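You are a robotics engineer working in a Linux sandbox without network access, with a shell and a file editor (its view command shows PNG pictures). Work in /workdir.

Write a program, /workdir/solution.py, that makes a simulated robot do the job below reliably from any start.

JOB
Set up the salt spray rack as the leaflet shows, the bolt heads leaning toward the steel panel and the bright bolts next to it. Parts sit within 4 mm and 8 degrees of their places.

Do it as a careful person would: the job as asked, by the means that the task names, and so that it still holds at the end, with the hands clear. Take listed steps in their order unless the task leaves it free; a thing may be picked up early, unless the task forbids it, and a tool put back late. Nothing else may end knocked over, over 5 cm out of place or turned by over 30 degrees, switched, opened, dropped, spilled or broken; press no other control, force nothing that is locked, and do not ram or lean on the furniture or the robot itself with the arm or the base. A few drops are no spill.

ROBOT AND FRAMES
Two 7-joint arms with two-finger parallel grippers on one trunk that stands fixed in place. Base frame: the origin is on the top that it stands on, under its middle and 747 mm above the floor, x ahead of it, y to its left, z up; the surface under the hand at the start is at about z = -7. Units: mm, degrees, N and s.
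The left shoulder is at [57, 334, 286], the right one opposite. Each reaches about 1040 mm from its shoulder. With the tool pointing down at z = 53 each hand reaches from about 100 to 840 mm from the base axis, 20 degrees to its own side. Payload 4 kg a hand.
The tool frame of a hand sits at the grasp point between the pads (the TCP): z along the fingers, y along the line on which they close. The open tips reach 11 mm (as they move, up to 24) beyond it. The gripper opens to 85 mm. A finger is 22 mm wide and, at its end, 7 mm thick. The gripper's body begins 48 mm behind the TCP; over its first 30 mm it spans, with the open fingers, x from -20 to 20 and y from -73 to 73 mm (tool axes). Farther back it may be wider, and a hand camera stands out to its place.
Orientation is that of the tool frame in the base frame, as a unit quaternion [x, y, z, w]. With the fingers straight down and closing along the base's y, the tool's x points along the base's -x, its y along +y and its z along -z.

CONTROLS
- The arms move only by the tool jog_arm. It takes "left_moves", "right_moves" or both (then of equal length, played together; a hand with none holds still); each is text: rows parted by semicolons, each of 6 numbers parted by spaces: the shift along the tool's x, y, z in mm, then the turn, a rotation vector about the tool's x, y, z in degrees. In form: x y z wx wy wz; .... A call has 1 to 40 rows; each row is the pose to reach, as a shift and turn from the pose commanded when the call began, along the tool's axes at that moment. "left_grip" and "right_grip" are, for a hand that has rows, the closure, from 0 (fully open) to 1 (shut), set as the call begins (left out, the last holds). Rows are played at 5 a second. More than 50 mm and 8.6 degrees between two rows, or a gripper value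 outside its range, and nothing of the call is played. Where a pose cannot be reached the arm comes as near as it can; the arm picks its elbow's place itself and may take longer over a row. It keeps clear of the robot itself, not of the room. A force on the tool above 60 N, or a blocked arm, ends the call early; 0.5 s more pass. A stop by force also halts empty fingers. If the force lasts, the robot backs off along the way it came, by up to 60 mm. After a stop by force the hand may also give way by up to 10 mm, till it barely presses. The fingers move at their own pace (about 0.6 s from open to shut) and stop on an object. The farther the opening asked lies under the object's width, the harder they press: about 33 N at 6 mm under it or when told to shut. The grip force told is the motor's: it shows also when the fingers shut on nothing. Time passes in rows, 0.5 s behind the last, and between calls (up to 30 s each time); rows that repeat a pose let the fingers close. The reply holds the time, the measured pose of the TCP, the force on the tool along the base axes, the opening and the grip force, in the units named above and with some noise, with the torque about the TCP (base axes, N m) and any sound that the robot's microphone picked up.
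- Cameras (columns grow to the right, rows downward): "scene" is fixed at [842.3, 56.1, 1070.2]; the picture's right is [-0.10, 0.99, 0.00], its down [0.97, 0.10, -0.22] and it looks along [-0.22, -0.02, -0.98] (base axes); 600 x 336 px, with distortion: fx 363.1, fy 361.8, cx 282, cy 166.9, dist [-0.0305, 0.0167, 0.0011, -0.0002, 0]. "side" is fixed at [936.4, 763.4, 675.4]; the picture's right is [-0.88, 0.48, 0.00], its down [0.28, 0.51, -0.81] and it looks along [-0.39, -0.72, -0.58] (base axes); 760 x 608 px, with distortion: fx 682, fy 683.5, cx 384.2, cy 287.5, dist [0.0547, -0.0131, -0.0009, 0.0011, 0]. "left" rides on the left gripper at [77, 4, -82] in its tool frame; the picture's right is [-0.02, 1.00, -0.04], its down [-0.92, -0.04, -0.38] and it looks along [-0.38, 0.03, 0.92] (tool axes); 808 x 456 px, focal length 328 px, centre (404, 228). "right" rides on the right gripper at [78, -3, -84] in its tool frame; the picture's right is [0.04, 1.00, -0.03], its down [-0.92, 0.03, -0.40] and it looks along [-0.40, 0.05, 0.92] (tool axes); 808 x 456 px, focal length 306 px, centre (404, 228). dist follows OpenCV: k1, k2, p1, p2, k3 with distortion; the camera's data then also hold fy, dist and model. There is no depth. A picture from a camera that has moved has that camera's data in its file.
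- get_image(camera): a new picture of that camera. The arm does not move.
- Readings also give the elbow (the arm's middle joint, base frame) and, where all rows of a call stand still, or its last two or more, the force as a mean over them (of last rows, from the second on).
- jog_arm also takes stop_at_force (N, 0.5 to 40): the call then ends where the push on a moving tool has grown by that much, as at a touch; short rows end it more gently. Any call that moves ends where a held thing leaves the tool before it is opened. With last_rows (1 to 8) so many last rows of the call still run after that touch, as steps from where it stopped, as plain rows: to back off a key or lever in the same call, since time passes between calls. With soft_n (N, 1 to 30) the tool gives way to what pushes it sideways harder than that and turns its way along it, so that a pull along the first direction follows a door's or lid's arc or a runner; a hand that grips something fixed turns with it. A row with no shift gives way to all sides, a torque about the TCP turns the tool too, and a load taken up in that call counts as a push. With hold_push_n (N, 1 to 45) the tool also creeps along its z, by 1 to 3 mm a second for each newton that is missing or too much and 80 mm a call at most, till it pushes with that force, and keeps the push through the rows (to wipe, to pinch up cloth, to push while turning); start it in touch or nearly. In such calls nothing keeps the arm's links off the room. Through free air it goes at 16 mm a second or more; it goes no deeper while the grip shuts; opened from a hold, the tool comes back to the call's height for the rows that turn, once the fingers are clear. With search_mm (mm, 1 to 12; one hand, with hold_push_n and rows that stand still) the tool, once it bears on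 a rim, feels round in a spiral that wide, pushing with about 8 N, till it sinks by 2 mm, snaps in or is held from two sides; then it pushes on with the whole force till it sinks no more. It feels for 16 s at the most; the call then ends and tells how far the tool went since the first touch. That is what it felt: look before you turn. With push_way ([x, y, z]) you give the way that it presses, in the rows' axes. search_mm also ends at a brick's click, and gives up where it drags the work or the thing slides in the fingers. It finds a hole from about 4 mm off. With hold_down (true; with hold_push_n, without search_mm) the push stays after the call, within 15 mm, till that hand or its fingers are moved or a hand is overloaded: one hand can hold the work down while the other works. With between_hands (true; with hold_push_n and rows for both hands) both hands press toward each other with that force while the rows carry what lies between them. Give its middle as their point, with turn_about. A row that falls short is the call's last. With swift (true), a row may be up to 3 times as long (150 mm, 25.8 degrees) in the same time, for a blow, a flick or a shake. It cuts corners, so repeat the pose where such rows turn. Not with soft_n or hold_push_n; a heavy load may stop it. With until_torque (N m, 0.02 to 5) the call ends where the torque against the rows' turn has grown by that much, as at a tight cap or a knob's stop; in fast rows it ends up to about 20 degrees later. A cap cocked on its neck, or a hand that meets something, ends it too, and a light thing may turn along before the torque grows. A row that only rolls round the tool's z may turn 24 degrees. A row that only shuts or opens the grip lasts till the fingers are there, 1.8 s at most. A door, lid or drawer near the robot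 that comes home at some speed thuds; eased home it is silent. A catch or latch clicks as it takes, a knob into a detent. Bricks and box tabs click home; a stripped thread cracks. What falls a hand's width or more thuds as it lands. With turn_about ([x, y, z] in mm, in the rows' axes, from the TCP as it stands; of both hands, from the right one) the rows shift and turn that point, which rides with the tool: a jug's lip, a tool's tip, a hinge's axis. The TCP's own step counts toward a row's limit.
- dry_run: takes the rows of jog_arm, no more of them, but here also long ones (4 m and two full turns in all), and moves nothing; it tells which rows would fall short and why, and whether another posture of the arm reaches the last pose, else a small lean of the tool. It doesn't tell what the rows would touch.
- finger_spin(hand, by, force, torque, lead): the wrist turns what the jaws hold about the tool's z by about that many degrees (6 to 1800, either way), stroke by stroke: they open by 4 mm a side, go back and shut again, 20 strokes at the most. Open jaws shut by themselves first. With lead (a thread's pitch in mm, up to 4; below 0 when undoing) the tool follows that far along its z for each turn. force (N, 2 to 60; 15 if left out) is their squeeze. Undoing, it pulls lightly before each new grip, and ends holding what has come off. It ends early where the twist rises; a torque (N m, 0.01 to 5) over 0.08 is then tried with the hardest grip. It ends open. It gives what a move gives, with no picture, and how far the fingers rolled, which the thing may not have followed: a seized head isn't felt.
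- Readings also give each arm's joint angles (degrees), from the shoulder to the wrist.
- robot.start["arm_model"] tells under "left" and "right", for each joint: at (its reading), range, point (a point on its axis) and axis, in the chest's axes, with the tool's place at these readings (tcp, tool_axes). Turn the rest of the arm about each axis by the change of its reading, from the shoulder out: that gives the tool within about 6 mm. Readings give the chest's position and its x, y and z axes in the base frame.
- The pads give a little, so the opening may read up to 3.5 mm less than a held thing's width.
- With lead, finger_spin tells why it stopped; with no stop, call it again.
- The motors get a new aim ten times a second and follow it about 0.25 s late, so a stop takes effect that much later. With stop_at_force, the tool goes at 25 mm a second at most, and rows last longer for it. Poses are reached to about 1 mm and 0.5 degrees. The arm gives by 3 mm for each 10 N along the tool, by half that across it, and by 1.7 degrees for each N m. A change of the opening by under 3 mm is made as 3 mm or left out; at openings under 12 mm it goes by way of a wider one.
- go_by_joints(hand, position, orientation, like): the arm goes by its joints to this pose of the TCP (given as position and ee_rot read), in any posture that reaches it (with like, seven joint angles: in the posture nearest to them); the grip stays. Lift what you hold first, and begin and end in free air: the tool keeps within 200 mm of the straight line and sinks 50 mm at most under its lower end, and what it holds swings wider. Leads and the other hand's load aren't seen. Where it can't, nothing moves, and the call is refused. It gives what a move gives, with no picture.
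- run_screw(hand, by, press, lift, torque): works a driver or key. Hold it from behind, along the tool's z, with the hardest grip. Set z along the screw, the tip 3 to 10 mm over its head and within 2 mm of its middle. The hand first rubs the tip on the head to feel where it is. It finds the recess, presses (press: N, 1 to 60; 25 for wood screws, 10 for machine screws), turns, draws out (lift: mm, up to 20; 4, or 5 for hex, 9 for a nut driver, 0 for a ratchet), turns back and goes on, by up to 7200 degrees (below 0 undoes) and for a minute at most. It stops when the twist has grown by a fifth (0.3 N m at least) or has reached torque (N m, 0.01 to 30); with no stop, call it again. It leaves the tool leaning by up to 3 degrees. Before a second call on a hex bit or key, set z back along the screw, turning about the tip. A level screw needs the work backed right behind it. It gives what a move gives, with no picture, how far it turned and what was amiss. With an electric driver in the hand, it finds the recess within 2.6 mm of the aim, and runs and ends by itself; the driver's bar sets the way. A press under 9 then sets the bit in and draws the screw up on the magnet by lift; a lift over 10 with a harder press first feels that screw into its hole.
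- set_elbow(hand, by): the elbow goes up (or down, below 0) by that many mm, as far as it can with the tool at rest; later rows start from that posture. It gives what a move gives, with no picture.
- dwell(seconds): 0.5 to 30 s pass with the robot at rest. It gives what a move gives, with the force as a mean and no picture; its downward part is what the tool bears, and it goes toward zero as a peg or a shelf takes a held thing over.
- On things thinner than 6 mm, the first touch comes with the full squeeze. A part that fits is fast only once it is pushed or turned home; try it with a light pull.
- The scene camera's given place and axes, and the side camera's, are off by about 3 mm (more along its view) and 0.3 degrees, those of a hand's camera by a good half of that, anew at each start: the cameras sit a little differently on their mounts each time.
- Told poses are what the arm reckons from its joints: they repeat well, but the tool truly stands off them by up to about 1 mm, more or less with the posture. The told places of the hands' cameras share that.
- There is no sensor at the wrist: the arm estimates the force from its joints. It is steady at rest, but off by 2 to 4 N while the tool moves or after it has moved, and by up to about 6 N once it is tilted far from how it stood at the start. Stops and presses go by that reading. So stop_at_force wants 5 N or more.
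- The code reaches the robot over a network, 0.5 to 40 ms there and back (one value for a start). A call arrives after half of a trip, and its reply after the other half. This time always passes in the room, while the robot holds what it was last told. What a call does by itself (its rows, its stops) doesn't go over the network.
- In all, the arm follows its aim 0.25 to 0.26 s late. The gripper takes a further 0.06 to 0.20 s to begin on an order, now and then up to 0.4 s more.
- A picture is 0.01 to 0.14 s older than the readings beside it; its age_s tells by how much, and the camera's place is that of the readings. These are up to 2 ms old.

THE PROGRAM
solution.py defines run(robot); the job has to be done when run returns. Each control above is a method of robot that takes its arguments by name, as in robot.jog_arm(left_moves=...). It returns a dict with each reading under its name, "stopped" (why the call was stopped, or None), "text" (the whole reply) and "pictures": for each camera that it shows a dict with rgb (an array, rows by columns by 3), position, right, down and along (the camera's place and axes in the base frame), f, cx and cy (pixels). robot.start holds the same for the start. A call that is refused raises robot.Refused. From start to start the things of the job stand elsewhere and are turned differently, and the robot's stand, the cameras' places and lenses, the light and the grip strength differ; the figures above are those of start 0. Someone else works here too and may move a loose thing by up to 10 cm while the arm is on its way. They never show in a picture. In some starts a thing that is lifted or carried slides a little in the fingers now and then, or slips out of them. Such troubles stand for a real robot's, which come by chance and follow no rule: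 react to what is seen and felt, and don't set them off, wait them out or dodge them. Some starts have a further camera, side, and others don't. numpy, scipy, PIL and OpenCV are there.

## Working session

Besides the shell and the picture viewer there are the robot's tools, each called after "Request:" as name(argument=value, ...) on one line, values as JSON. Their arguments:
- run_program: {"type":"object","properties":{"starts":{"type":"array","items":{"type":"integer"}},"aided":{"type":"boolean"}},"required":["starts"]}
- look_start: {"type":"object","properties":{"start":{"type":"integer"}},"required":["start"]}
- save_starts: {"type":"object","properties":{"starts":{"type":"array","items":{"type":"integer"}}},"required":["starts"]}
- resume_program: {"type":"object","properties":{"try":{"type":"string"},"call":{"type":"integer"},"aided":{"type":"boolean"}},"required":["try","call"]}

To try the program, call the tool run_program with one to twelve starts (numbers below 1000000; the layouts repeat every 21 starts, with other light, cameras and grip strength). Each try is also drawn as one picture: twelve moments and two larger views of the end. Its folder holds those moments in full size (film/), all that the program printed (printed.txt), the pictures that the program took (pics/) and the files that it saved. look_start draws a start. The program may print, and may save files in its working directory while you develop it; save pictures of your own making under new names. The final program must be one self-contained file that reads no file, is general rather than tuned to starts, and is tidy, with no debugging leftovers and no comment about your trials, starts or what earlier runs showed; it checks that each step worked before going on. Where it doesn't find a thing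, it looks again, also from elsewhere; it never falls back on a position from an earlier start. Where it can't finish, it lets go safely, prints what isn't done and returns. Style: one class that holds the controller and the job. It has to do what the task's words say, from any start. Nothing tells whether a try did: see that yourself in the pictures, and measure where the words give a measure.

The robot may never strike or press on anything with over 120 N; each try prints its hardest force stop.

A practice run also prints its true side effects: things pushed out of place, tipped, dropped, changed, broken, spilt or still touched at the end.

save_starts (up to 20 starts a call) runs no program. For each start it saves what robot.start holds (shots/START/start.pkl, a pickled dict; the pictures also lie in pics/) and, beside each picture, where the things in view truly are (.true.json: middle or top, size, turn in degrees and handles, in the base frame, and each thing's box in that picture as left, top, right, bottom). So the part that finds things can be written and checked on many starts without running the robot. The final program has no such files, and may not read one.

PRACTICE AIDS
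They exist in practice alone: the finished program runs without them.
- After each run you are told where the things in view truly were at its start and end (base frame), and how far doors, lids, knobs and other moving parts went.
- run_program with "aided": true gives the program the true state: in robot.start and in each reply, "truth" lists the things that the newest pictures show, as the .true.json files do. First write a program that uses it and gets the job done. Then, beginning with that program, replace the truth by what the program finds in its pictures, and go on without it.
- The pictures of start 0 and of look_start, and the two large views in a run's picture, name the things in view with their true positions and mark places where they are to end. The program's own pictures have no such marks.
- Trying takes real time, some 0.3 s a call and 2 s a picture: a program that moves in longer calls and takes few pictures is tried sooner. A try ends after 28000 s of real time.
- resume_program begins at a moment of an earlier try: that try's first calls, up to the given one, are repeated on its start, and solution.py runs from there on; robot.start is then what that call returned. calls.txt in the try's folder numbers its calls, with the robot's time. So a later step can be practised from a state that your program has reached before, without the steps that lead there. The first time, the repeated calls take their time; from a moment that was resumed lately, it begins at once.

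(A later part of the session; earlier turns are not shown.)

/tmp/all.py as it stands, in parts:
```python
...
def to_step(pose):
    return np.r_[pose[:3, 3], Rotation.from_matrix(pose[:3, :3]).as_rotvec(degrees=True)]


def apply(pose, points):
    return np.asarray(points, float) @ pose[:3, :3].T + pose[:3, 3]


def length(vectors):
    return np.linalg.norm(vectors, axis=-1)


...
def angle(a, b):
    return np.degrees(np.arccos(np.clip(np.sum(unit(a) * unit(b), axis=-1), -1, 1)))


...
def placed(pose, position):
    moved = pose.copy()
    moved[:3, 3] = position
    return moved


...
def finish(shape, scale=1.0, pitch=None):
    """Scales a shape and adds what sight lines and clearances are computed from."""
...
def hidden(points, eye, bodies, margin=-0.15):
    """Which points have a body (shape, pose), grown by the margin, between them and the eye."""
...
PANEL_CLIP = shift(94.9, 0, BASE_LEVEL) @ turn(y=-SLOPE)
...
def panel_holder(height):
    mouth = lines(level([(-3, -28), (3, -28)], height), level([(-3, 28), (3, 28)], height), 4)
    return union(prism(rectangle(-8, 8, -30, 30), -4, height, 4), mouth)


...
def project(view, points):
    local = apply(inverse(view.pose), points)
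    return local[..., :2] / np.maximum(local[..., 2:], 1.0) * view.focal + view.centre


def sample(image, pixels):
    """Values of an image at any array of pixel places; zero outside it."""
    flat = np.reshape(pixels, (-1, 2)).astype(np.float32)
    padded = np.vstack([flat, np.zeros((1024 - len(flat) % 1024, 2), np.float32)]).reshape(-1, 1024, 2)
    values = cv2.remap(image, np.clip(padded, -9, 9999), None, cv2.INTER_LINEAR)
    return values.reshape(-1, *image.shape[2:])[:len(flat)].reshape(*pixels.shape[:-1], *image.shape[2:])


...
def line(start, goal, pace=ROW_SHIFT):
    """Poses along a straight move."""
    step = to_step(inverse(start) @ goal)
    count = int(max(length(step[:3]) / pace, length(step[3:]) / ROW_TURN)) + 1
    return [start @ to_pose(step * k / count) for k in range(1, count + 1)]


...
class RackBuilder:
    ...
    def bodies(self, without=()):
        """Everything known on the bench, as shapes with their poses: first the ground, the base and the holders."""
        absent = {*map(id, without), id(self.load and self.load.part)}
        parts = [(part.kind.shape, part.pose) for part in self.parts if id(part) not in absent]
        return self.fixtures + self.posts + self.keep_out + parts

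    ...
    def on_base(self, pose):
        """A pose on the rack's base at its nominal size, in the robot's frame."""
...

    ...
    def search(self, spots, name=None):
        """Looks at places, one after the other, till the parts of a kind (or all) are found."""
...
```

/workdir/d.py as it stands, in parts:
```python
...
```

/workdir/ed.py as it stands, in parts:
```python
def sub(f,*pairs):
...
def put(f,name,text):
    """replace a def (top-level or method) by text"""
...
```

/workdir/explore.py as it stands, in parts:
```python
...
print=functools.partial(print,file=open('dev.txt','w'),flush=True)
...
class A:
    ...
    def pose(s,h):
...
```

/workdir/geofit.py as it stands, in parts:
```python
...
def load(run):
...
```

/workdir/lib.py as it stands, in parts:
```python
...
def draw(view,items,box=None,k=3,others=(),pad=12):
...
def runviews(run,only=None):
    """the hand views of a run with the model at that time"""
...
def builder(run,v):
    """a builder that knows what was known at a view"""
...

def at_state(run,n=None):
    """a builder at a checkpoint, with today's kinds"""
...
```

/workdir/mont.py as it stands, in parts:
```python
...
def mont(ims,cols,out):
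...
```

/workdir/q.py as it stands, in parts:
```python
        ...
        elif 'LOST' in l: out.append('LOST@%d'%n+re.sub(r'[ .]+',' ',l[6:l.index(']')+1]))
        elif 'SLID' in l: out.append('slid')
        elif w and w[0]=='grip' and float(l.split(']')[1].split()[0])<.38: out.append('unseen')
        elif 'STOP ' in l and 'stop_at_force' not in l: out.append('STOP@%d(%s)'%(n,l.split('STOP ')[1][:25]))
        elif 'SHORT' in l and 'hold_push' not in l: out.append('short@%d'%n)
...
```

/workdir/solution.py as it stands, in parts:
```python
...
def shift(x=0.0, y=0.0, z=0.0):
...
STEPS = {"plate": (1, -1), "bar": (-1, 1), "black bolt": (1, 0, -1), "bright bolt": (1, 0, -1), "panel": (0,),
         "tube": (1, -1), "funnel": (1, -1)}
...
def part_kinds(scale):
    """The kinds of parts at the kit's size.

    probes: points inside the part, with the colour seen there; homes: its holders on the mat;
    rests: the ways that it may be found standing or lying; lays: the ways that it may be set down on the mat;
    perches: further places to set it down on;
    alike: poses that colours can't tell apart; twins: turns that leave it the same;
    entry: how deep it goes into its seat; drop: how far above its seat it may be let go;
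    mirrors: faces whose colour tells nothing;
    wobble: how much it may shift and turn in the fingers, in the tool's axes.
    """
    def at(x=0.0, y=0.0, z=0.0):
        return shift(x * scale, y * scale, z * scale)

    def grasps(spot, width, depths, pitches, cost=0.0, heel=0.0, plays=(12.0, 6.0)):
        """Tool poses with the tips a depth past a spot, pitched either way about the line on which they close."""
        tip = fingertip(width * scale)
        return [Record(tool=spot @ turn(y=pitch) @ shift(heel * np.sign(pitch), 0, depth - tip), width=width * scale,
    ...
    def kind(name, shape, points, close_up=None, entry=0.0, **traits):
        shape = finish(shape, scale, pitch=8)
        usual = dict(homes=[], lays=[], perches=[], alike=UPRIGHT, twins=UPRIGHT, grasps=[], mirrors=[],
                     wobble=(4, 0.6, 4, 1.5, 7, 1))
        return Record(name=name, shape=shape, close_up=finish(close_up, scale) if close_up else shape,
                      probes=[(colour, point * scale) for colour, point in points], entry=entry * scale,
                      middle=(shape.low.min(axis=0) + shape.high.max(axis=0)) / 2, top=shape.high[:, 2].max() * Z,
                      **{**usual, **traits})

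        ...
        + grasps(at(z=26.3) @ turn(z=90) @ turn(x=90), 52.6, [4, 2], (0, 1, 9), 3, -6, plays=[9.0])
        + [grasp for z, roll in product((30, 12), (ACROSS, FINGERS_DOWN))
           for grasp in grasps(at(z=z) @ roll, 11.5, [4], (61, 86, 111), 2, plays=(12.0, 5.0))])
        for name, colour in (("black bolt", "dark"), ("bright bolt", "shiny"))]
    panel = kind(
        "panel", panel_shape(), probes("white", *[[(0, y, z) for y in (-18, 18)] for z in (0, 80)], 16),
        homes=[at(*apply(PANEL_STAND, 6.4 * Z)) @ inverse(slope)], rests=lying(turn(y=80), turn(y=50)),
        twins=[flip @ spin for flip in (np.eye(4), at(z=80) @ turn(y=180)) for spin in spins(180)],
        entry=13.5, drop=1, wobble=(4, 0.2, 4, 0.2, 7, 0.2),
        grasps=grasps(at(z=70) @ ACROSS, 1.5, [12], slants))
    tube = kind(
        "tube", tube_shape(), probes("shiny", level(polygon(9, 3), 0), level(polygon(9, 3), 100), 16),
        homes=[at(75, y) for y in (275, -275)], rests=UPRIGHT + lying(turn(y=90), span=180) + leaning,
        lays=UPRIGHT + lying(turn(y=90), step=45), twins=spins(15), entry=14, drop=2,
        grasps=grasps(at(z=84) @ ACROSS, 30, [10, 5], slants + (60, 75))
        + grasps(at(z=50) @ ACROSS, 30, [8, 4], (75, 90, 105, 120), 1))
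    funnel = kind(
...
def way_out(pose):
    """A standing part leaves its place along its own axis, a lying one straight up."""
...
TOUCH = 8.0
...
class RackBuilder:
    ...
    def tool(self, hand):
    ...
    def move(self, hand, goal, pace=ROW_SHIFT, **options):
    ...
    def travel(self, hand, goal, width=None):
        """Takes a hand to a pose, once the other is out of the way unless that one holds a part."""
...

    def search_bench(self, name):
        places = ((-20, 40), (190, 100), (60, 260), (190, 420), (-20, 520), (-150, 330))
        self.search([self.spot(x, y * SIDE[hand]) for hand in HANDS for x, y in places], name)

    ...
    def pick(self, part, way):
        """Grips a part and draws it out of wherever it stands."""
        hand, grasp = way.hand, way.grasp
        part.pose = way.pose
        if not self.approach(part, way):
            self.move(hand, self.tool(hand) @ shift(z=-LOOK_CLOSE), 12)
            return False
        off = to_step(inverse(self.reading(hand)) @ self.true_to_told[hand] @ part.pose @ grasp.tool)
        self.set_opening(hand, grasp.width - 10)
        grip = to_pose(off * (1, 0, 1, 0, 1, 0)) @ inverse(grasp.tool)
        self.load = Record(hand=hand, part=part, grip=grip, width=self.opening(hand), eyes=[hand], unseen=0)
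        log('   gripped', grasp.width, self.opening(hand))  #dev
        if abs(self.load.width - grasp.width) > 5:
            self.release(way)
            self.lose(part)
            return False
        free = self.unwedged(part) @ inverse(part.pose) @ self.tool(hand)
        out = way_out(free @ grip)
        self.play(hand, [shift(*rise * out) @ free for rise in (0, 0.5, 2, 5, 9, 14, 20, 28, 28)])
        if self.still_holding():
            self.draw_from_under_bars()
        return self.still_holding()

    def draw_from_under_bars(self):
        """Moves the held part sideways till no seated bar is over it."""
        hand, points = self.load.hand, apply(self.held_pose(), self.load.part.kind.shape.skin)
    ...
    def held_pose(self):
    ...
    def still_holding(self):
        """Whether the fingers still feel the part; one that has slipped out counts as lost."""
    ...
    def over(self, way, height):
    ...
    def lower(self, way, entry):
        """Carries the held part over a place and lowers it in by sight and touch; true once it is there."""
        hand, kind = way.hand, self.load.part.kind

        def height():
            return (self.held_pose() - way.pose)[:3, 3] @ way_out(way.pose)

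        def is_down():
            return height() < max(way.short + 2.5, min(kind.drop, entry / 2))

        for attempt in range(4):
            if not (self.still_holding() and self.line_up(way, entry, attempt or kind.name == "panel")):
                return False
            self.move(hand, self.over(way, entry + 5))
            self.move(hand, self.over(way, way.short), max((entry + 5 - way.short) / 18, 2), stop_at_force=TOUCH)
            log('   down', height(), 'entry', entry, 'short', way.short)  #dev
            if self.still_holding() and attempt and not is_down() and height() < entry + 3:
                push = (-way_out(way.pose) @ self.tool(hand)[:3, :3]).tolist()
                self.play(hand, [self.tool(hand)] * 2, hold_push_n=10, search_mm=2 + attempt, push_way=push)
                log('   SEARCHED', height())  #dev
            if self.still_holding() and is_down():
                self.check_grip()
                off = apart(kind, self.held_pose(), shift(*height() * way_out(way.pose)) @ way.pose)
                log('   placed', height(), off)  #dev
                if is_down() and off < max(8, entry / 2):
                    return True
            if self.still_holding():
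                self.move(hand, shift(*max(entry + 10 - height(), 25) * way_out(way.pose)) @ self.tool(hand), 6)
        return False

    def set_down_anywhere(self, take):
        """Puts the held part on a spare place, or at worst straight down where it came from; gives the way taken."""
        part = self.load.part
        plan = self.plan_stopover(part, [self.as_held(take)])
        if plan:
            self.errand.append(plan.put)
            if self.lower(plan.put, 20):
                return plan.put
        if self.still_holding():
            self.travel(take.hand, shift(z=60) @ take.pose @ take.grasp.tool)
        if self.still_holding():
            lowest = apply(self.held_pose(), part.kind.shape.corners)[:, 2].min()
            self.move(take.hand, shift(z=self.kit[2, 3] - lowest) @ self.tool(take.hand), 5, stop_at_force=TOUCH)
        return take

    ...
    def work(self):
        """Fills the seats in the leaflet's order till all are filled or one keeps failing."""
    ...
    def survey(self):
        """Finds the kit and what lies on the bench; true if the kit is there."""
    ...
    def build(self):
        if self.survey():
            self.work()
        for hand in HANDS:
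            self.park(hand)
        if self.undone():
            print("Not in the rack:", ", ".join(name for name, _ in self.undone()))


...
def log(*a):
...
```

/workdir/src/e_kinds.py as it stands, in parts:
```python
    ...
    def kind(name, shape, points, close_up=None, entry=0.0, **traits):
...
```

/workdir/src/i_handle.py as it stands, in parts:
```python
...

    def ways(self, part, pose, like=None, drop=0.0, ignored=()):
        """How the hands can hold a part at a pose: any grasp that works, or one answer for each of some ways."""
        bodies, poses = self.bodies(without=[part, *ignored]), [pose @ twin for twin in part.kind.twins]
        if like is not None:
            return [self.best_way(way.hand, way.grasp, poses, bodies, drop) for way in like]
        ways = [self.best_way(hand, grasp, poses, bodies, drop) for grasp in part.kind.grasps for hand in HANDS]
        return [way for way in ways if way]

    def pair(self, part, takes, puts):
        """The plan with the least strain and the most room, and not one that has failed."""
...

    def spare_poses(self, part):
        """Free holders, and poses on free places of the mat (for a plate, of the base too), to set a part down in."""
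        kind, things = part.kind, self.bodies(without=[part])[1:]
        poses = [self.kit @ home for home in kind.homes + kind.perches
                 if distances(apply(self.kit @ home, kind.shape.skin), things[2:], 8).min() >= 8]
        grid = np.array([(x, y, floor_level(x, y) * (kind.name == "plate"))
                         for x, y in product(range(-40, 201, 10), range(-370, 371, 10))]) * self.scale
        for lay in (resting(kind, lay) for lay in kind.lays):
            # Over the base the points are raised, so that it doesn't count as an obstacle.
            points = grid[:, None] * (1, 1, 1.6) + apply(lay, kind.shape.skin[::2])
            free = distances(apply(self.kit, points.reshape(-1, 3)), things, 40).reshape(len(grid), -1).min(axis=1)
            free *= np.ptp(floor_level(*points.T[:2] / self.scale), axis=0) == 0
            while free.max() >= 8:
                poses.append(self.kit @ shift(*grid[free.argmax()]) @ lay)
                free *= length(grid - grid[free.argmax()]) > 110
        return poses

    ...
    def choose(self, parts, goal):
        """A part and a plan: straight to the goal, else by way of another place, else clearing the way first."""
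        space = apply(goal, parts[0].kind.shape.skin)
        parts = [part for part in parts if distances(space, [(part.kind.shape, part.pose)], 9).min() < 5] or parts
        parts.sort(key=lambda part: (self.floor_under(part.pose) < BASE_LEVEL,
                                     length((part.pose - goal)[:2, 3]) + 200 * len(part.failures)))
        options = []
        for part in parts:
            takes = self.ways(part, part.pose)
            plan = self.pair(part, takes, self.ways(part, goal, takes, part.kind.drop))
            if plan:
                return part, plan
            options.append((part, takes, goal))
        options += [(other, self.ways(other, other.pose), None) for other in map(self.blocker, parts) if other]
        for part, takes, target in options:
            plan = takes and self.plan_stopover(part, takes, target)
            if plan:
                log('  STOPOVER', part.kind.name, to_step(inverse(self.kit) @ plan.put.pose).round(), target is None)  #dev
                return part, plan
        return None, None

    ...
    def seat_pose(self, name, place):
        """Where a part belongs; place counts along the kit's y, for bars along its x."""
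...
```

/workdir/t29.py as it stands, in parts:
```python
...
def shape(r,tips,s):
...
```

```bash
cd /workdir && python3 q.py 021 | sed 's/STOP@[0-9]*(stopped in row [0-9]* ([a-z ]*)/STOP/g' | cut -c1-600; python3 - <<'E'
from ed import *
sub('i_handle','''    def ways(self, part, pose, like=None, drop=0.0, ignored=()):''','''    def ways(self, part, pose, like=None, drop=0.0, ignored=(), twins=None):''',
'''[pose @ twin for twin in part.kind.twins]
        if like''','''[pose @ twin for twin in twins or part.kind.twins]
        if like''')
E
cat > t49.py <<'E'
from lib import *
import re
for d in sys.argv[1:]:
    run=d[5:];m=re.search(r'== panel 0 (\d+)',open(d+'/dev.txt').read())
    if not m or not os.path.exists(d+'/tape.pkl'): continue
    b=at_state(run,int(m.group(1)));p=[p for p in b.parts if p.kind.name=='panel'][0];goal=b.seat_pose('panel',0);o=[]
    for tw in (None,p.kind.twins[:1],p.kind.twins[1:2]):
        T=b.ways(p,p.pose,twins=tw);P=b.pair(p,T,b.ways(p,goal,T,1,twins=tw))
        o.append(P and '%s %.2f%s'%(P.take.hand[0],P.cost,' F'*int(P.take.pose[:3,0]@P.put.pose[:3,0]<0)))
    print(run,int(run[9:])%21,round(to_step(b.kit)[5]),o)
E
python3 t49.py runs/016* runs/018* runs/021*
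```

```text
021_start56 |plate 1 |plate -1 |bar -1 |bar 1 slid |black 1 |black 0 slid |black -1 |bright 1 slid slid |bright 0 slid |bright -1 |panel 0 slid |tube 1 |tube -1 |funnel 1 slid |funnel -1 calls 358 real 977.077
021_start60 |plate 1 |plate -1 |bar -1 |bar 1 |black 1 |black 0 STOPOVER@138 |black -1 |black -1 BASE@177 KIT@177 |bright 1 BASE@193 KIT@193 slid slid |bright 0 slid |bright -1 slid slid |panel 0 slid SEARCHED@297 short@298 slid SEARCHED@307 BASE@309 slid NO@309 |panel 0 |tube 1 SEARCHED@375 |tube -1 short@382 |funnel 1 |funnel -1 BASE@431 slid calls 452 real 1503.49
021_start63 |plate 1 |plate -1 |bar -1 |bar 1 |black 1 |black 0 |black -1 |bright 1 |bright 0 |bright -1 |panel 0 |tube 1 |tube -1(NOPLAN) |tube -1 |funnel 1 slid |funnel -1 calls 346 real 947.223
021_start73 |plate 1 |plate -1 |bar -1 |bar 1 |black 1 |black 0 |black -1 |bright 1 |bright 0 |bright -1 |panel 0 slid mouth@242 |tube 1 STOPOVER@277 |tube -1 LOST@298 tube [ 190 -105 14 ] mouth@314 |tube -1 |funnel 1 |funnel -1 calls 379 real 1055.58
021_start75 |plate 1 |plate -1 |bar -1 |bar 1 |black 1 |black 0 |black -1 |bright 1 |bright 0 |bright -1 slid |panel 0 slid |tube 1 |tube -1 STOP LOST@266 tube [117 275 173 ] |tube -1 |funnel 1 slid |funnel -1 calls 349 real 930.514
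021_start82 |plate 1 STOP LOST@32 plate [ -5 206 73 ] |plate 1 |plate -1 |bar -1 |bar 1 |black 1 |black 0 |black -1 |bright 1 slid slid slid |bright 0 |bright -1 |panel 0 |tube 1 |tube -1 |funnel 1 slid |funnel -1 calls 357 real 942.047
016_start46 4 5 ['r 1.30 F', 'l 1.69', 'r 1.70']
016_start47 5 46 ['r 1.73', 'r 1.73', 'r 2.59']
016_start48 6 3 ['r 1.35 F', 'l 1.51', 'r 1.78']
016_start49 7 45 ['r 1.25 F', 'r 2.90', 'r 1.57']
016_start51 9 41 ['r 1.36 F', 'r 2.19', 'r 1.39']
018_start53 11 -5 ['l 1.19', 'l 1.19', 'r 2.16']
018_start55 13 45 ['r 0.96 F', 'r 1.56', 'r 1.54']
018_start57 15 -41 ['r 4.36', None, 'r 4.36']
018_start58 16 47 ['r 1.03 F', 'r 1.28', 'r 1.75']
018_start62 20 43 ['r 0.97 F', 'r 1.66', 'r 1.15']
018_start65 2 51 ['r 1.08 F', 'r 1.70', 'r 1.90']
018_start66 3 2 ['l 1.40', 'l 1.40', 'r 1.40']
021_start56 14 -5 ['l 0.98', 'l 0.98', 'r 2.10']
021_start60 18 2 ['r 1.35 F', 'l 1.36', None]
021_start63 0 -2 ['l 1.32', 'l 1.32', 'r 1.94']
021_start73 10 3 ['l 1.36', 'l 1.36', 'r 1.95']
021_start75 12 41 ['r 1.23 F', 'r 2.18', 'r 1.69']
021_start82 19 7 ['r 1.22 F', 'l 1.88', 'r 1.77']
```

```bash
cd /workdir && python3 - <<'E'
from ed import *
sub('i_handle','''            plan = self.pair(part, takes, self.ways(part, goal, takes, part.kind.drop))
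''','''            plan = self.plan_direct(part, takes, goal)
''','''    def spare_poses(self, part):''','''    def plan_direct(self, part, takes, goal):
        """A plan straight to a goal; a plate or the panel isn't turned back to front unless that is much easier."""
        plan = self.pair(part, takes, self.ways(part, goal, takes, part.kind.drop))
        if plan and part.kind.name in ("plate", "panel"):
            plan.cost += 1.5
            for twin in part.kind.twins:
                takes = self.ways(part, part.pose, twins=[twin])
                unturned = self.pair(part, takes, self.ways(part, goal, takes, part.kind.drop, twins=[twin]))
                plan = unturned if unturned and unturned.cost < plan.cost else plan
        return plan

    def spare_poses(self, part):''')
E
grep '^kit' runs/021_start60/dev.txt; grep -B1 -A1 'MOVED' runs/021_start60/dev.txt | grep -v '#\|--' | cut -c1-110 | head -14; python3 d.py 021_start60 276 340 q | grep -v 'cand.*False\|REPOSE' | cut -c1-140 | uniq | head -70;  grep 'cand tube' runs/021_start63/dev.txt | cut -c1-100| head -22
```

```text
kit [412.66  92.61   5.45  -0.01  -0.09   2.25] 0.991 0.755
kit [412.87  93.21   5.09   0.05  -0.11   2.25] 0.991 0.783
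   base? [ 1.9  -0.58 -0.54  0.01 -0.01 -0.29] 0.85 0.226
  BASE MOVED [ 1.9  -0.58  0.    0.    0.   -0.29]
   kit? [-2.3  -0.29  0.57  0.03 -0.05  0.31] 0.81 0.772
  KIT MOVED [-2.3  -0.29  0.57  0.03 -0.05  0.31]
      look r 178 [-0.1 -0.2 -0.5] [324] [395.]
   base? [-1.93  0.63 -0.23 -0.02  0.    0.29] 0.813 0.266
  BASE MOVED [-0.02  0.06  0.    0.   -0.    0.  ]
   kit? [ 2.3   0.51 -0.23 -0.03  0.01 -0.26] 0.835 0.813
  KIT MOVED [ 2.3   0.51 -0.23 -0.03  0.01 -0.26]
      look l 194 [ 0.1 -0.1  0.3] [740] [882.]
   base? [ 3.35  2.58 -0.17 -0.01  0.01 -0.03] 0.882 0.244
  BASE MOVED [ 3.33  2.64  0.    0.    0.   -0.03]
      look l 311 [ 0.4 -0.5  0.7] [729] [850.]
   base? [ 1.59 -0.52 -0.01  0.    0.01 -0.34] 0.762 0.35
kit? [0.17 -0.82 -0.67 0. 0.04 -0.12] 0.756 0.731
look r 278 [-0.9 0. 1.6] [148] [192.]
look l 279 [0.1 -0.3 1.] [680] [797.]
grip [-0.24 0.6 0.03 0.41 -0.78 0.68] 0.786 [47. 74.]
look r 281 [-0.9 0.1 1.5] [128] [181.]
look l 282 [-0.1 -0.3 1.] [678] [793.]
grip [-0.17 0.36 0.58 0.74 -1.42 -0.21] 0.766 [47. 76.] SLID
kit? [0.13 -0.75 -0.69 0.01 0.04 -0.17] 0.685 0.658
look r 284 [-1.1 -0. 1.5] [124] [178.]
look l 285 [0.2 -0.3 0.9] [672] [797.]
grip [0.21 0.15 0.09 0.18 0.06 -0.22] 0.734 [47. 76.]
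#287 r n11 d [4.2 -0.4 17.9] miss [-2.4 -0.1 -9.4 0.1 -0.1 -0.2] F [1.1, 0.9, 0.6] w 1.5  {saf8.0} STOP stopped in row 8 (right hand): the f
down 9.687 entry 13.374 short 0.0
kit? [0.19 -0.87 -0.75 0. 0.05 -0.12] 0.737 0.717
look r 290 [-1. -0. 1.7] [137] [181.]
look l 291 [-0.1 -0.3 1.1] [692] [792.]
grip [0.32 0.15 0.03 0.14 -0.73 -0.45] 0.744 [48. 76.]
look r 293 [-1.1 -0.1 1.3] [127] [178.]
look l 294 [-0.1 -0.2 1.] [676] [792.]
grip [0.12 0.06 -0.03 0.02 -0.14 -0.04] 0.752 [48. 76.]
#296 r n11 d [3.9 -0.4 18.] miss [-2.3 0.2 -8.9 0.2 -0.1 0.2] F [0.9, -0.7, 2.8] w 1.5  {saf8.0} STOP stopped in row 9 (right hand): the for
down 9.175 entry 13.374 short 0.0
#297 r n2 d [-0. -0. 0.] miss [1.6 -0.1 3.6 -0.6 0. 0.4] F [-1.0, -3.7, 10.9] w 1.5  {'hold_push_n': 10, 'search_mm': 3} 
SEARCHED 5.353
#298 r n6 d [-5.5 0.7 -24.4] miss [2.6 -2.2 4.1 0.1 0.3 -0.2] F [1.4, -1.9, 1.3] w 1.5  SHORT
kit? [1.79 -0.73 -0.95 0.01 0.06 -0.27] 0.611 0.669
look r 300 [-1.3 1.5 3.6] [133] [188.]
base? [1.12 -0.14 -0.18 -0.01 0.01 -0.11] 0.865 0.537
look l 301 [0.8 -0.8 0.5] [639] [796.]
grip [-1.18 0.05 0.52 0.09 6.03 -0.05] 0.711 [48. 75.] SLID
kit? [1.38 -0.42 -0.76 0.01 0.07 -0.34] 0.594 0.593
look r 303 [-1. 1.2 3.4] [122] [194.]
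base? [1.1 -0.11 -0.17 -0.01 0.01 -0.12] 0.837 0.505
look l 304 [0.8 -0.8 0.5] [634] [796.]
grip [0.42 0.06 0.13 0.01 -0.17 -0.1] 0.783 [48. 76.]
#306 r n10 d [5.7 -0.6 17.] miss [-2.5 0.4 -8.4 0.5 -0.2 -0.2] F [-0.7, -0.6, 1.8] w 1.5  {saf8.0} STOP stopped in row 9 (right hand): the f
down 9.376 entry 13.374 short 0.571
#307 r n2 d [-0. -0. -0.] miss [5.2 3.2 3.7 0.2 0. -0.5] F [-3.2, -2.5, 6.6] w 1.5  {'hold_push_n': 10, 'search_mm': 4} SHORT 
SEARCHED 4.23
kit? [0.75 0.49 -0.45 -0.01 0.02 -0.52] 0.435 0.541
look r 310 [-0.7 -1.3 -1.1] [120] [209.]
base? [3.35 2.58 -0.17 -0.01 0.01 -0.03] 0.882 0.244
BASE MOVED [3.33 2.64 0. 0. 0. -0.03]
look l 311 [0.4 -0.5 0.7] [729] [850.]
grip [1.11 0.04 -7.61 0.01 8.02 -0.07] 0.717 [48. 67.] SLID
NO WAY after slide
#315 r n15 d [14.7 20.8 62.8] miss [-3. -4.4 -7.1 0.8 0. -0.2] F [0.9, -2.0, 2.1] w 1.5  {saf8.0} STOP stopped in row 15 (right hand): the f
look r 318 [0.9 -0.4 0.1] [387] [444.]
look l 319 [-0.2 -0.5 -0.1] [180] [180.]
follow panel [-0.2 -0.02 -0.02 -0.1 1.05 1.19] 0.725 [37 0] [46. 0.] 1
== panel 0 319 ('left', 'costs', ([0.11, 0.07, 0.58]), 'short', 0, 'lean', [34, 25])
look l 325 [-0.2 -0.3 0.9] [464] [546.]
follow panel [-0.63 4.9 -1.29 -4.43 -2.04 -4.25] 0.797 [59] [69.] 1
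look l 327 [-0.5 -0.4 0.7] [510] [650.]
follow panel [-0.02 -0.55 -0.49 -0.91 0.11 -0.15] 0.706 [58 43] [69. 69.] 1
gripped 1.486 1.5
look l 335 [0.3 -0.9 0.6] [184] [223.]
look r 336 [0.6 0.2 -0.5] [833] [955.]
grip [0.02 -0.39 -0.33 0.04 -0.11 -0.24] 0.812 [48. 75.]
look l 338 [0.3 -0.8 0.4] [160] [199.]
look r 339 [0.6 0.2 -0.4] [808] [928.]
grip [0.06 -0.29 0.17 -0.12 0.04 -0.1] 0.819 [49. 73.]
   cand tube [  89. -219.   48.] tilt 0 0.698 663.0 0 0.645 True
   cand tube [  89. -219.   48.] tilt 0 0.683 663.0 24 0.632 True
   cand tube [  89. -219.   48.] tilt 0 0.699 663.0 24 0.647 True
   cand tube [ -7. 251.  47.] tilt 2 0.578 360.0 0 0.548 True
```

```bash
cd /workdir && grep '== panel' runs/021_start60/dev.txt | cut -c1-130; for d in runs/016* runs/018* runs/021*; do echo -n "${d:5} "; awk '/== panel/{f=1} /== tube|mouth/{f=0} f' $d/dev.txt | grep -B1 '  down' | grep '#' | sed 's/ \+/ /g; s/ w .*//; s/ n[0-9]* d \[[^]]*\]//' | tr '\n' ';' | cut -c1-230; echo; done; python3 - <<'E'
from lib import *
ims=[]
for v in runviews('021_start60',[284,285,293,294,338,339]):
    k=v.kinds['panel'];b=builder('021_start60',v);clip=(finish(panel_holder(22),v.scale),b.on_base(PANEL_CLIP))
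    u=project(v,apply(clip[1],(0,0,25)));r=42*v.focal/length(clip[1][:3,3]-v.pose[:3,3])
    if v.number in (293,294): ims.append(draw(v,[],np.r_[u-r,u+r].astype(int),400))
    else: ims.append(draw(v,[(k.shape,v.load[1]),clip],np.r_[u-r,u+r].astype(int),400))
mont([ims[i] for i in (0,2,4,1,3,5)],3,'v/a.png')
E
```

```text
== panel 0 264 ('right', 'costs', array([0.11, 0.66, 0.58]), 'short', 0, 'lean', [22, 25])
== panel 0 319 ('left', 'costs', array([0.11, 0.07, 0.58]), 'short', 0, 'lean', [34, 25])
016_start46  #306 r miss [-0.3 -0.3 -0.6 -0. 0.2 -0.2] F [1.2, 3.1, -0.1];

016_start47  #227 r miss [-2.8 -0.2 -9.2 -0. -0. 0.2] F [0.8, -1.3, -1.7]; #236 r miss [-0.2 -0.2 -0.6 0.2 0.1 0. ] F [-0.7, 0.8, 0.0];

016_start48  #300 r miss [-2.1 -0.7 -7.9 -0. 0.1 -0.3] F [-2.2, 1.5, 0.9]; #309 r miss [-2.2 -0.1 -8.7 0.2 0. -0.1] F [-3.6, 0.0, 1.6];

016_start49  #247 r miss [-0. -0.2 -1.4 0.1 0.1 -0.4] F [-0.9, -0.2, 2.4];

016_start51  #291 r miss [-0.1 0.1 -0.8 0.2 -0. 0.1] F [0.0, 1.2, -0.4];

018_start52 
018_start53  #268 l miss [-2. -0.3 -8.3 -0.1 -0.2 0.1] F [-0.5, -1.1, 0.4]; #277 l miss [-1.9 0.3 -8.3 0. 0.1 -0.2] F [0.8, 0.1, 1.4];

018_start54 
018_start55  #239 r miss [ 0.2 0.2 -0.7 0.4 0.1 0.7] F [-0.9, -2.1, 4.3];

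018_start57  #246 r miss [-0.5 -0.3 0.2 -0.1 0.3 -0. ] F [-1.9, 0.5, -2.4];

018_start58  #259 r miss [-0.6 -0.4 0.1 -0.1 0.1 -0. ] F [1.7, 0.1, 1.1];

018_start61 
018_start62  #320 r miss [-2.3 0.2 -9.7 0.1 -0.4 0.1] F [-1.2, -0.6, 0.6]; #329 r miss [-0.4 0. -0.1 0.1 0.4 -0.3] F [-0.5, 0.5, -0.4];

018_start65  #276 r miss [ 0.2 -0. -0.9 -0.1 0. -0.1] F [-1.1, -2.1, 2.7];

018_start66  #356 l miss [ 0.1 -0.2 -0. 0.2 -0. 0.1] F [-1.7, -1.2, -1.4];

021_start56  #247 l miss [-0.2 -0.2 -0.6 -0.2 -0.1 -0.3] F [-2.2, 1.8, -0.8];

021_start60  #287 r miss [-2.4 -0.1 -9.4 0.1 -0.1 -0.2] F [1.1, 0.9, 0.6]; #296 r miss [-2.3 0.2 -8.9 0.2 -0.1 0.2] F [0.9, -0.7, 2.8]; #306 r miss [-2.5 0.4 -8.4 0.5 -0.2 -0.2] F [-0.7, -0.6, 1.8]; #341 l miss [-0.4 0.3 0.1 -0.1 0.1 -0.1] F 

021_start63  #236 l miss [ 0.3 -0.1 0.1 0.2 -0.2 -0.2] F [-0.6, -0.1, -1.4];

021_start73  #228 l miss [ 0.1 -0.2 0.4 0.1 0.1 -0.3] F [0.1, 0.1, 1.2];

021_start75  #232 r miss [-0.1 -0.3 0.3 0.2 -0.1 0.1] F [1.3, -0.5, 1.2];

021_start82  #257 r miss [ 0.2 0.3 -0.4 -0.1 0.1 0.1] F [-0.2, 1.1, 1.0];
```

View /workdir/v/a.png

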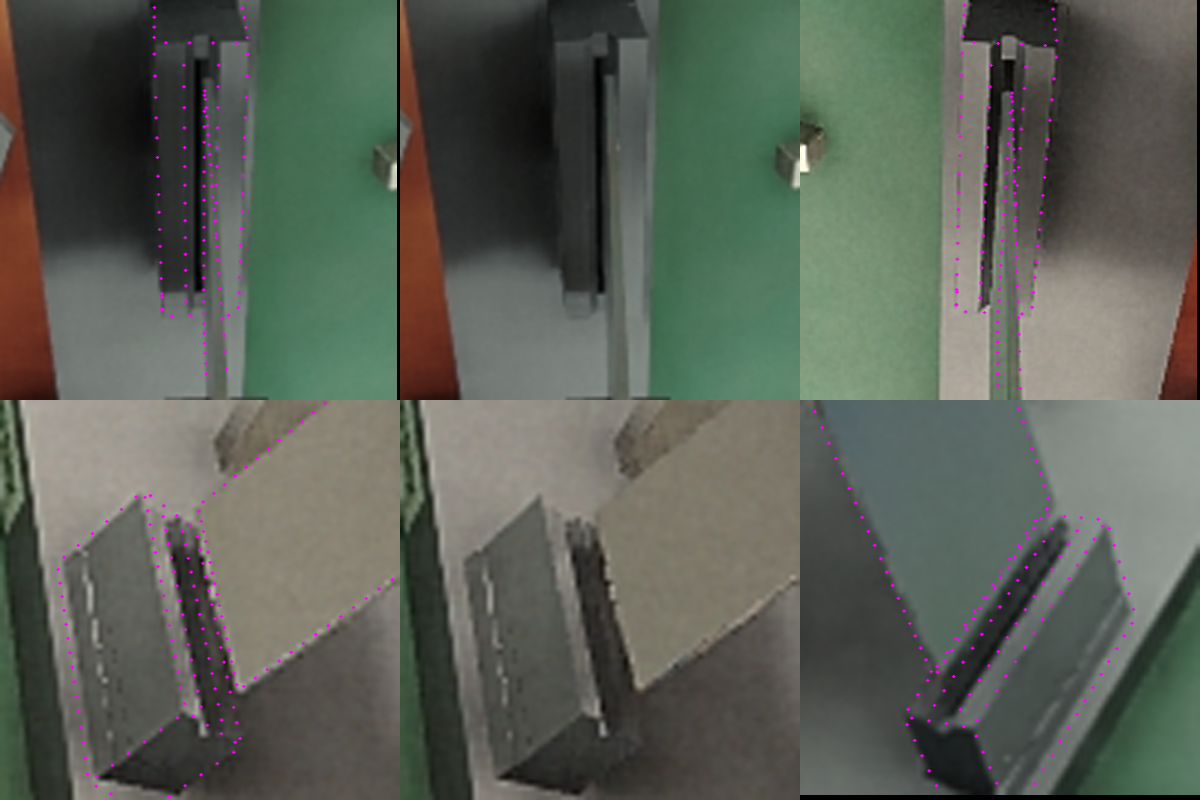

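```bash
cd /workdir && cat > t50.py <<'E'
from lib import *
ims=[];ys=np.arange(-33,33,.1);xs=np.arange(-10,10,.1);S={z:[] for z in (22,20.5,19,17.5)}
for run in ('021_start60','021_start56','021_start75','018_start58','018_start57','021_start73'):
    def ok(d):
        if any(n=='panel' and s for n,p,s in d['parts']) or (d['load'] and d['load'][0]=='panel') or not d['parts']: return False
        c=d['kit']@d['base']@placed(PANEL_CLIP,PANEL_CLIP[:3,3]*d['scale']);r=d['pose'][:3,3]-c[:3,3]
        return length(r)<300 and angle(r,c[:3,2])<40 and angle(-r,d['pose'][:3,2])<45
    for v in runviews(run,ok):
        c=v.kit@v.base@placed(PANEL_CLIP,PANEL_CLIP[:3,3]*v.scale);sh=finish(panel_holder(22),v.scale)
        P=apply(c,np.array([(0,y,23) for y in range(-30,31,10)])*v.scale)
        if sample(v.clear,project(v,P)).min()==0 or hidden(P,v.pose[:3,3],v.bodies[3:]+([(v.kinds[v.load[0]].shape,v.load[1])] if v.load else [])).any(): continue
        for z in S:
            g=np.stack(np.meshgrid(xs,ys,[z],indexing='ij'),-1)[:,:,0]*v.scale;a=sample(v.raw.astype(np.float32),project(v,apply(c,g))).mean(-1);S[z].append(a/a[20:180,30:630].mean())
for z in S:
    im=cv2.cvtColor(np.clip(np.median(S[z],0)*140,0,255).astype(np.uint8),cv2.COLOR_GRAY2BGR)
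    for y in (-30,-25.2,0,25.2,30): cv2.line(im,(int(330+y*10),0),(int(330+y*10),50),(255,0,255))
    cv2.line(im,(0,100),(25,100),(255,0,255));cv2.putText(im,str(z),(150,15),0,.5,(0,255,255));ims.append(im)
print(len(S[22]));mont(ims,2,'v/a.png')
E
python3 t50.py; for r in 016_start48 018_start53; do awk '/== panel/{f=1} /== tube|mouth/{f=0} f' runs/$r/dev.txt | grep -A6 'hold_push' | grep -v 'look\|kit?' | cut -c1-130; done
```

```text
160
      #310 r n2 d [-0. -0. -0.] miss [-1.2  0.1 11.2 -0.5  0.  -0.7] F [-3.0, 1.1, 1.1] w 1.6 j6 58/62 j7 28/18 sw -13 sp 611 {'ho
   SEARCHED -1.058
  KIT MOVED [ 1.41 -1.05 -0.91  0.    0.06 -0.12]
  KIT MOVED [-1.22  0.01 -0.2  -0.04 -0.04  0.16]
      #278 l n2 d [ 0. -0.  0.] miss [ 0.5  0.9 11.7  0.9 -1.   0.4] F [0.7, -0.2, 1.4] w 1.1 j6 41/46 j7 35/23 sw -10 sp 526 {'ho
   SEARCHED -2.216
   grip [-0.37  0.09  0.11  0.05  0.48  0.1 ] 0.817 [18. 48.] 
   placed -2.098 3.35
      #281 l n3 d [-0.  0. -0.] miss [ 0.1 -0.  -0.  -0.1 -0.1  0. ] F [0.7, -0.6, 0.8] w 13.0 j6 41/46 j7 35/24 sw -10 sp 527    
```

View /workdir/v/a.png

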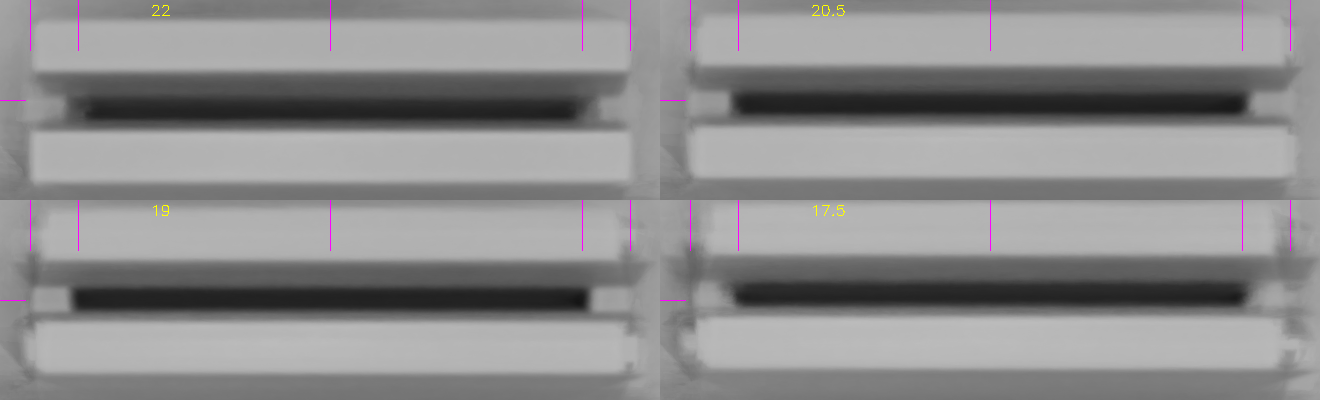

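```bash
cd /workdir && python3 - <<'E'
from ed import *
sub('i_handle','''            self.move(hand, self.over(way, entry + 5))
            self.move(hand, self.over(way, way.short), max((entry + 5 - way.short) / 18, 2), stop_at_force=TOUCH)
            log('   down', height(), 'entry', entry, 'short', way.short)  #dev
''','''            for aside in (shift(*tap * way.pose[:3, 1]) for tap in kind.taps):
                self.move(hand, aside @ self.over(way, entry + 5))
                self.move(hand, aside @ self.over(way, way.short), pace, stop_at_force=TOUCH)
                log('   down', height(), 'entry', entry, 'short', way.short, 'TAP' * bool(length(aside[:3, 3])))  #dev
                if not self.still_holding() or is_down():
                    break
''','''                return False
            for aside''','''                return False
            pace = max((entry + 5 - way.short) / 18, 2)
            for aside''','''        if self.still_holding():
            self.travel(take.hand, shift(z=60) @ take.pose @ take.grasp.tool)
        if self.still_holding():
            lowest = apply(self.held_pose(), part.kind.shape.corners)[:, 2].min()
            self.move(take.hand, shift(z=self.kit[2, 3] - lowest) @ self.tool(take.hand), 5, stop_at_force=TOUCH)
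''','''        if self.still_holding():
            self.travel(take.hand, shift(*60 * out) @ take.pose @ take.grasp.tool)
        if self.still_holding():
            height = apply(self.held_pose(), part.kind.shape.corners)[:, 2].min() - self.kit[2, 3]
            self.move(take.hand, shift(*-height * out) @ self.tool(take.hand), 5, stop_at_force=TOUCH)
''','''        part = self.load.part
        plan = self.plan_stopover''','''        part, out = self.load.part, way_out(take.pose)
        plan = self.plan_stopover''','or at worst straight down where it came from','or at worst back where it came from',
'''        if self.survey():
            self.work()''','''        if self.survey():
            if any(map(self.missing, STEPS)):
                self.search_bench()
            self.work()''')
sub('h_control','def search_bench(self, name):','def search_bench(self, name=None):')
sub('e_kinds','mirrors=[],\n','mirrors=[], taps=[0],\n','entry=13.5, drop=1, wobble','entry=13.5, drop=1, taps=(0, 1, -1, 1.8, -1.8, 0.5, -0.5), wobble',
'''    mirrors: faces whose colour tells nothing;
''','''    taps: how far along its y it is tried at its seat; mirrors: faces whose colour tells nothing;
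''')
s=open('q.py').read().replace("        elif 'SLID' in l:","        elif l.endswith('TAP'): out.append('tap')\n        elif 'SLID' in l:").replace("'STOP@%d(%s)'%(n,l.split('STOP ')[1][:25])","'SLIP' if 'thing left' in l else 'STOP@%d(%s)'%(n,l.split('STOP ')[1][28:70])");open('q.py','w').write(s)
E
python3 build.py final && awk 'length>120{print FILENAME": "FNR": "length}' solution.py; grep -n ' $' solution.py; cat src/b_shapes.py | head -137; python3 - <<'E'
import ast,re
s=open('/workdir/solution.py').read();t=ast.parse(s)
names=[n.name for n in ast.walk(t) if isinstance(n,(ast.FunctionDef,ast.ClassDef))]+[x.id for n in t.body if isinstance(n,ast.Assign) for x in ast.walk(n.targets[0]) if isinstance(x,ast.Name)]
print('unused',[n for n in names if len(re.findall(r'\b'+n+r'\b',s))<2])
for f in ast.walk(t):
    if isinstance(f,ast.FunctionDef):
        st={x.id for x in ast.walk(f) if isinstance(x,ast.Name) and isinstance(x.ctx,ast.Store)}|{a.arg for a in f.args.args};ld={x.id for x in ast.walk(f) if isinstance(x,ast.Name) and isinstance(x.ctx,ast.Load)}
        if st-ld-{'_','self'}: print(f.name,st-ld)
E
```

```text
1937 lines
solution.py: 945: 121
solution.py: 1695: 123
solution.py: 1724: 124

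# ---------------------------------------------------------------- shapes
# A shape has convex solids (corner points), edges (point, direction) and rounds (point on the
# axis, axis, radius, slope), whose outline depends on where they are seen from.

def piece(solids=(), edges=(), rounds=()):
    return Record(solids=list(solids), edges=np.reshape(edges, (-1, 6)), rounds=np.reshape(rounds, (-1, 8)))


def union(*pieces):
    return piece([solid for p in pieces for solid in p.solids],
                 np.vstack([p.edges for p in pieces]), np.vstack([p.rounds for p in pieces]))


def moved(shape, pose, scale=1.0):
    def carry(rows):
        rows = rows.copy()
        rows[:, :3] = apply(pose, rows[:, :3] * scale)
        rows[:, 3:6] = rows[:, 3:6] @ pose[:3, :3].T
        rows[:, 6:7] *= scale
        return rows
    return piece([apply(pose, solid * scale) for solid in shape.solids], carry(shape.edges), carry(shape.rounds))


def spread(size, pitch):
    """Fractions that divide a stretch evenly."""
    count = int(size / pitch + 0.37)
    return (np.arange(count) + 0.5) / max(count, 1)


def lines(starts, ends, pitch):
    return piece(edges=[np.r_[a + t * (b - a), unit(b - a)]
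                        for a, b in zip(starts, ends) for t in spread(length(b - a), pitch)])


def level(outline, z):
    return np.array([(x, y, z) for x, y in outline], float)


def loop(outline, z, pitch=3.0):
    return lines(level(outline, z), np.roll(level(outline, z), 1, axis=0), pitch)


def rectangle(x0, x1, y0, y1):
    return [(x0, y0), (x1, y0), (x1, y1), (x0, y1)]


def polygon(radius, corners):
    angles = np.arange(corners) * 2 * np.pi / corners
    return np.c_[np.cos(angles), np.sin(angles)] * radius


def block(outline, z0, z1):
    return piece([np.vstack([level(outline, z0), level(outline, z1)])])


def frame(outline, z0, z1, pitch=3.0):
    return union(loop(outline, z0, pitch), loop(outline, z1, pitch),
                 lines(level(outline, z0), level(outline, z1), pitch))


def prism(outline, z0, z1, pitch=3.0):
    return union(block(outline, z0, z1), frame(outline, z0, z1, pitch))


def circle(radius, z, x=0.0, y=0.0):
    ring = level(polygon(1.0, int(12.37 + 1.5 * radius)), 0)
    return piece(edges=np.c_[ring * radius + (x, y, z), np.cross(Z, ring)])


def cone(r0, z0, r1, z1):
    corners = 12 if max(r0, r1) < 25 else 20
    solid = np.vstack([level(polygon(r0, corners), z0), level(polygon(r1, corners), z1)])
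    return piece([solid], rounds=[(0, 0, z0 + t * (z1 - z0), 0, 0, 1, r0 + t * (r1 - r0), (r1 - r0) / (z1 - z0))
                                  for t in spread(z1 - z0, 3.0)])


def skin(corners, pitch):
    """Points all over the surface of a convex solid."""
    points = [corners]
    for a, b, c in corners[ConvexHull(corners).simplices]:
        n = int(2 * max(length(b - a), length(c - a)) / pitch) + 1
        i, j = np.triu_indices(n + 1)
        points.append(a + np.outer(i / n, b - a) + np.outer((j - i) / n, c - a))
    points = np.vstack(points)
    keep = np.unique(np.round(points / pitch), axis=0, return_index=True)[1]
    return points[np.union1d(keep, np.arange(len(corners)))]


def finish(shape, scale=1.0, pitch=None):
    """Scales a shape and adds what sight lines and clearances are computed from."""
    shape = moved(shape, np.eye(4), scale)
    shape.planes = [np.unique(ConvexHull(solid).equations.round(5), axis=0) for solid in shape.solids]
    shape.low = np.array([solid.min(axis=0) for solid in shape.solids])
    shape.high = np.array([solid.max(axis=0) for solid in shape.solids])
    shape.corners = np.vstack(shape.solids)
    if pitch:
        shape.skin = np.vstack([skin(solid, pitch) for solid in shape.solids])
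    return shape


def contour(shape, eye):
    """Edge points and their directions for an eye given in the shape's frame."""
    centre, axis, radius, slope = np.split(shape.rounds, [3, 6, 7], axis=1)
    height = np.sum((eye - centre) * axis, axis=1, keepdims=True)
    toward = eye - centre - height * axis
    distance = np.maximum(length(toward)[:, None], 1e-6)
    rows, cos = [shape.edges], (radius + slope * height) / distance
    seen = np.abs(cos[:, 0]) < 0.97
    for side in (1, -1):
        out = cos * unit(toward) + side * np.sqrt(np.maximum(1 - cos ** 2, 0)) * np.cross(axis, unit(toward))
        rows.append(np.c_[centre + radius * out, unit(axis + slope * out)][seen])
    rows = np.vstack(rows)
    return rows[:, :3], rows[:, 3:]


def hidden(points, eye, bodies, margin=-0.15):
    """Which points have a body (shape, pose), grown by the margin, between them and the eye."""
    covered = np.zeros(len(points), bool)
    for shape, pose in bodies:
        start, end = apply(inverse(pose), points), apply(inverse(pose), eye)
        rays = unit(start - end)
        middles = (shape.low + shape.high) / 2 - end
        radii = length(shape.high - shape.low) / 2 + abs(margin)
        near = length(middles) ** 2 - (rays @ middles.T) ** 2 < radii ** 2
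        for k in np.flatnonzero(near.any(axis=0)):
            index = np.flatnonzero(near[:, k] & ~covered)
            normals, offsets = shape.planes[k][:, :3], shape.planes[k][:, 3] - margin
            outside = start[index] @ normals.T + offsets
            rate = end @ normals.T + offsets - outside
            at = -outside / np.where(np.abs(rate) < 1e-9, 1e-9, rate)
            enter = np.where(rate <= -1e-9, at, 0).max(axis=1, initial=0)
            leave = np.where(rate > -1e-9, at, 1).min(axis=1, initial=1)
            covered[index] = enter < leave
    return covered


unused ['run', '__init__']
likely_poses {'_', 'score'}
```

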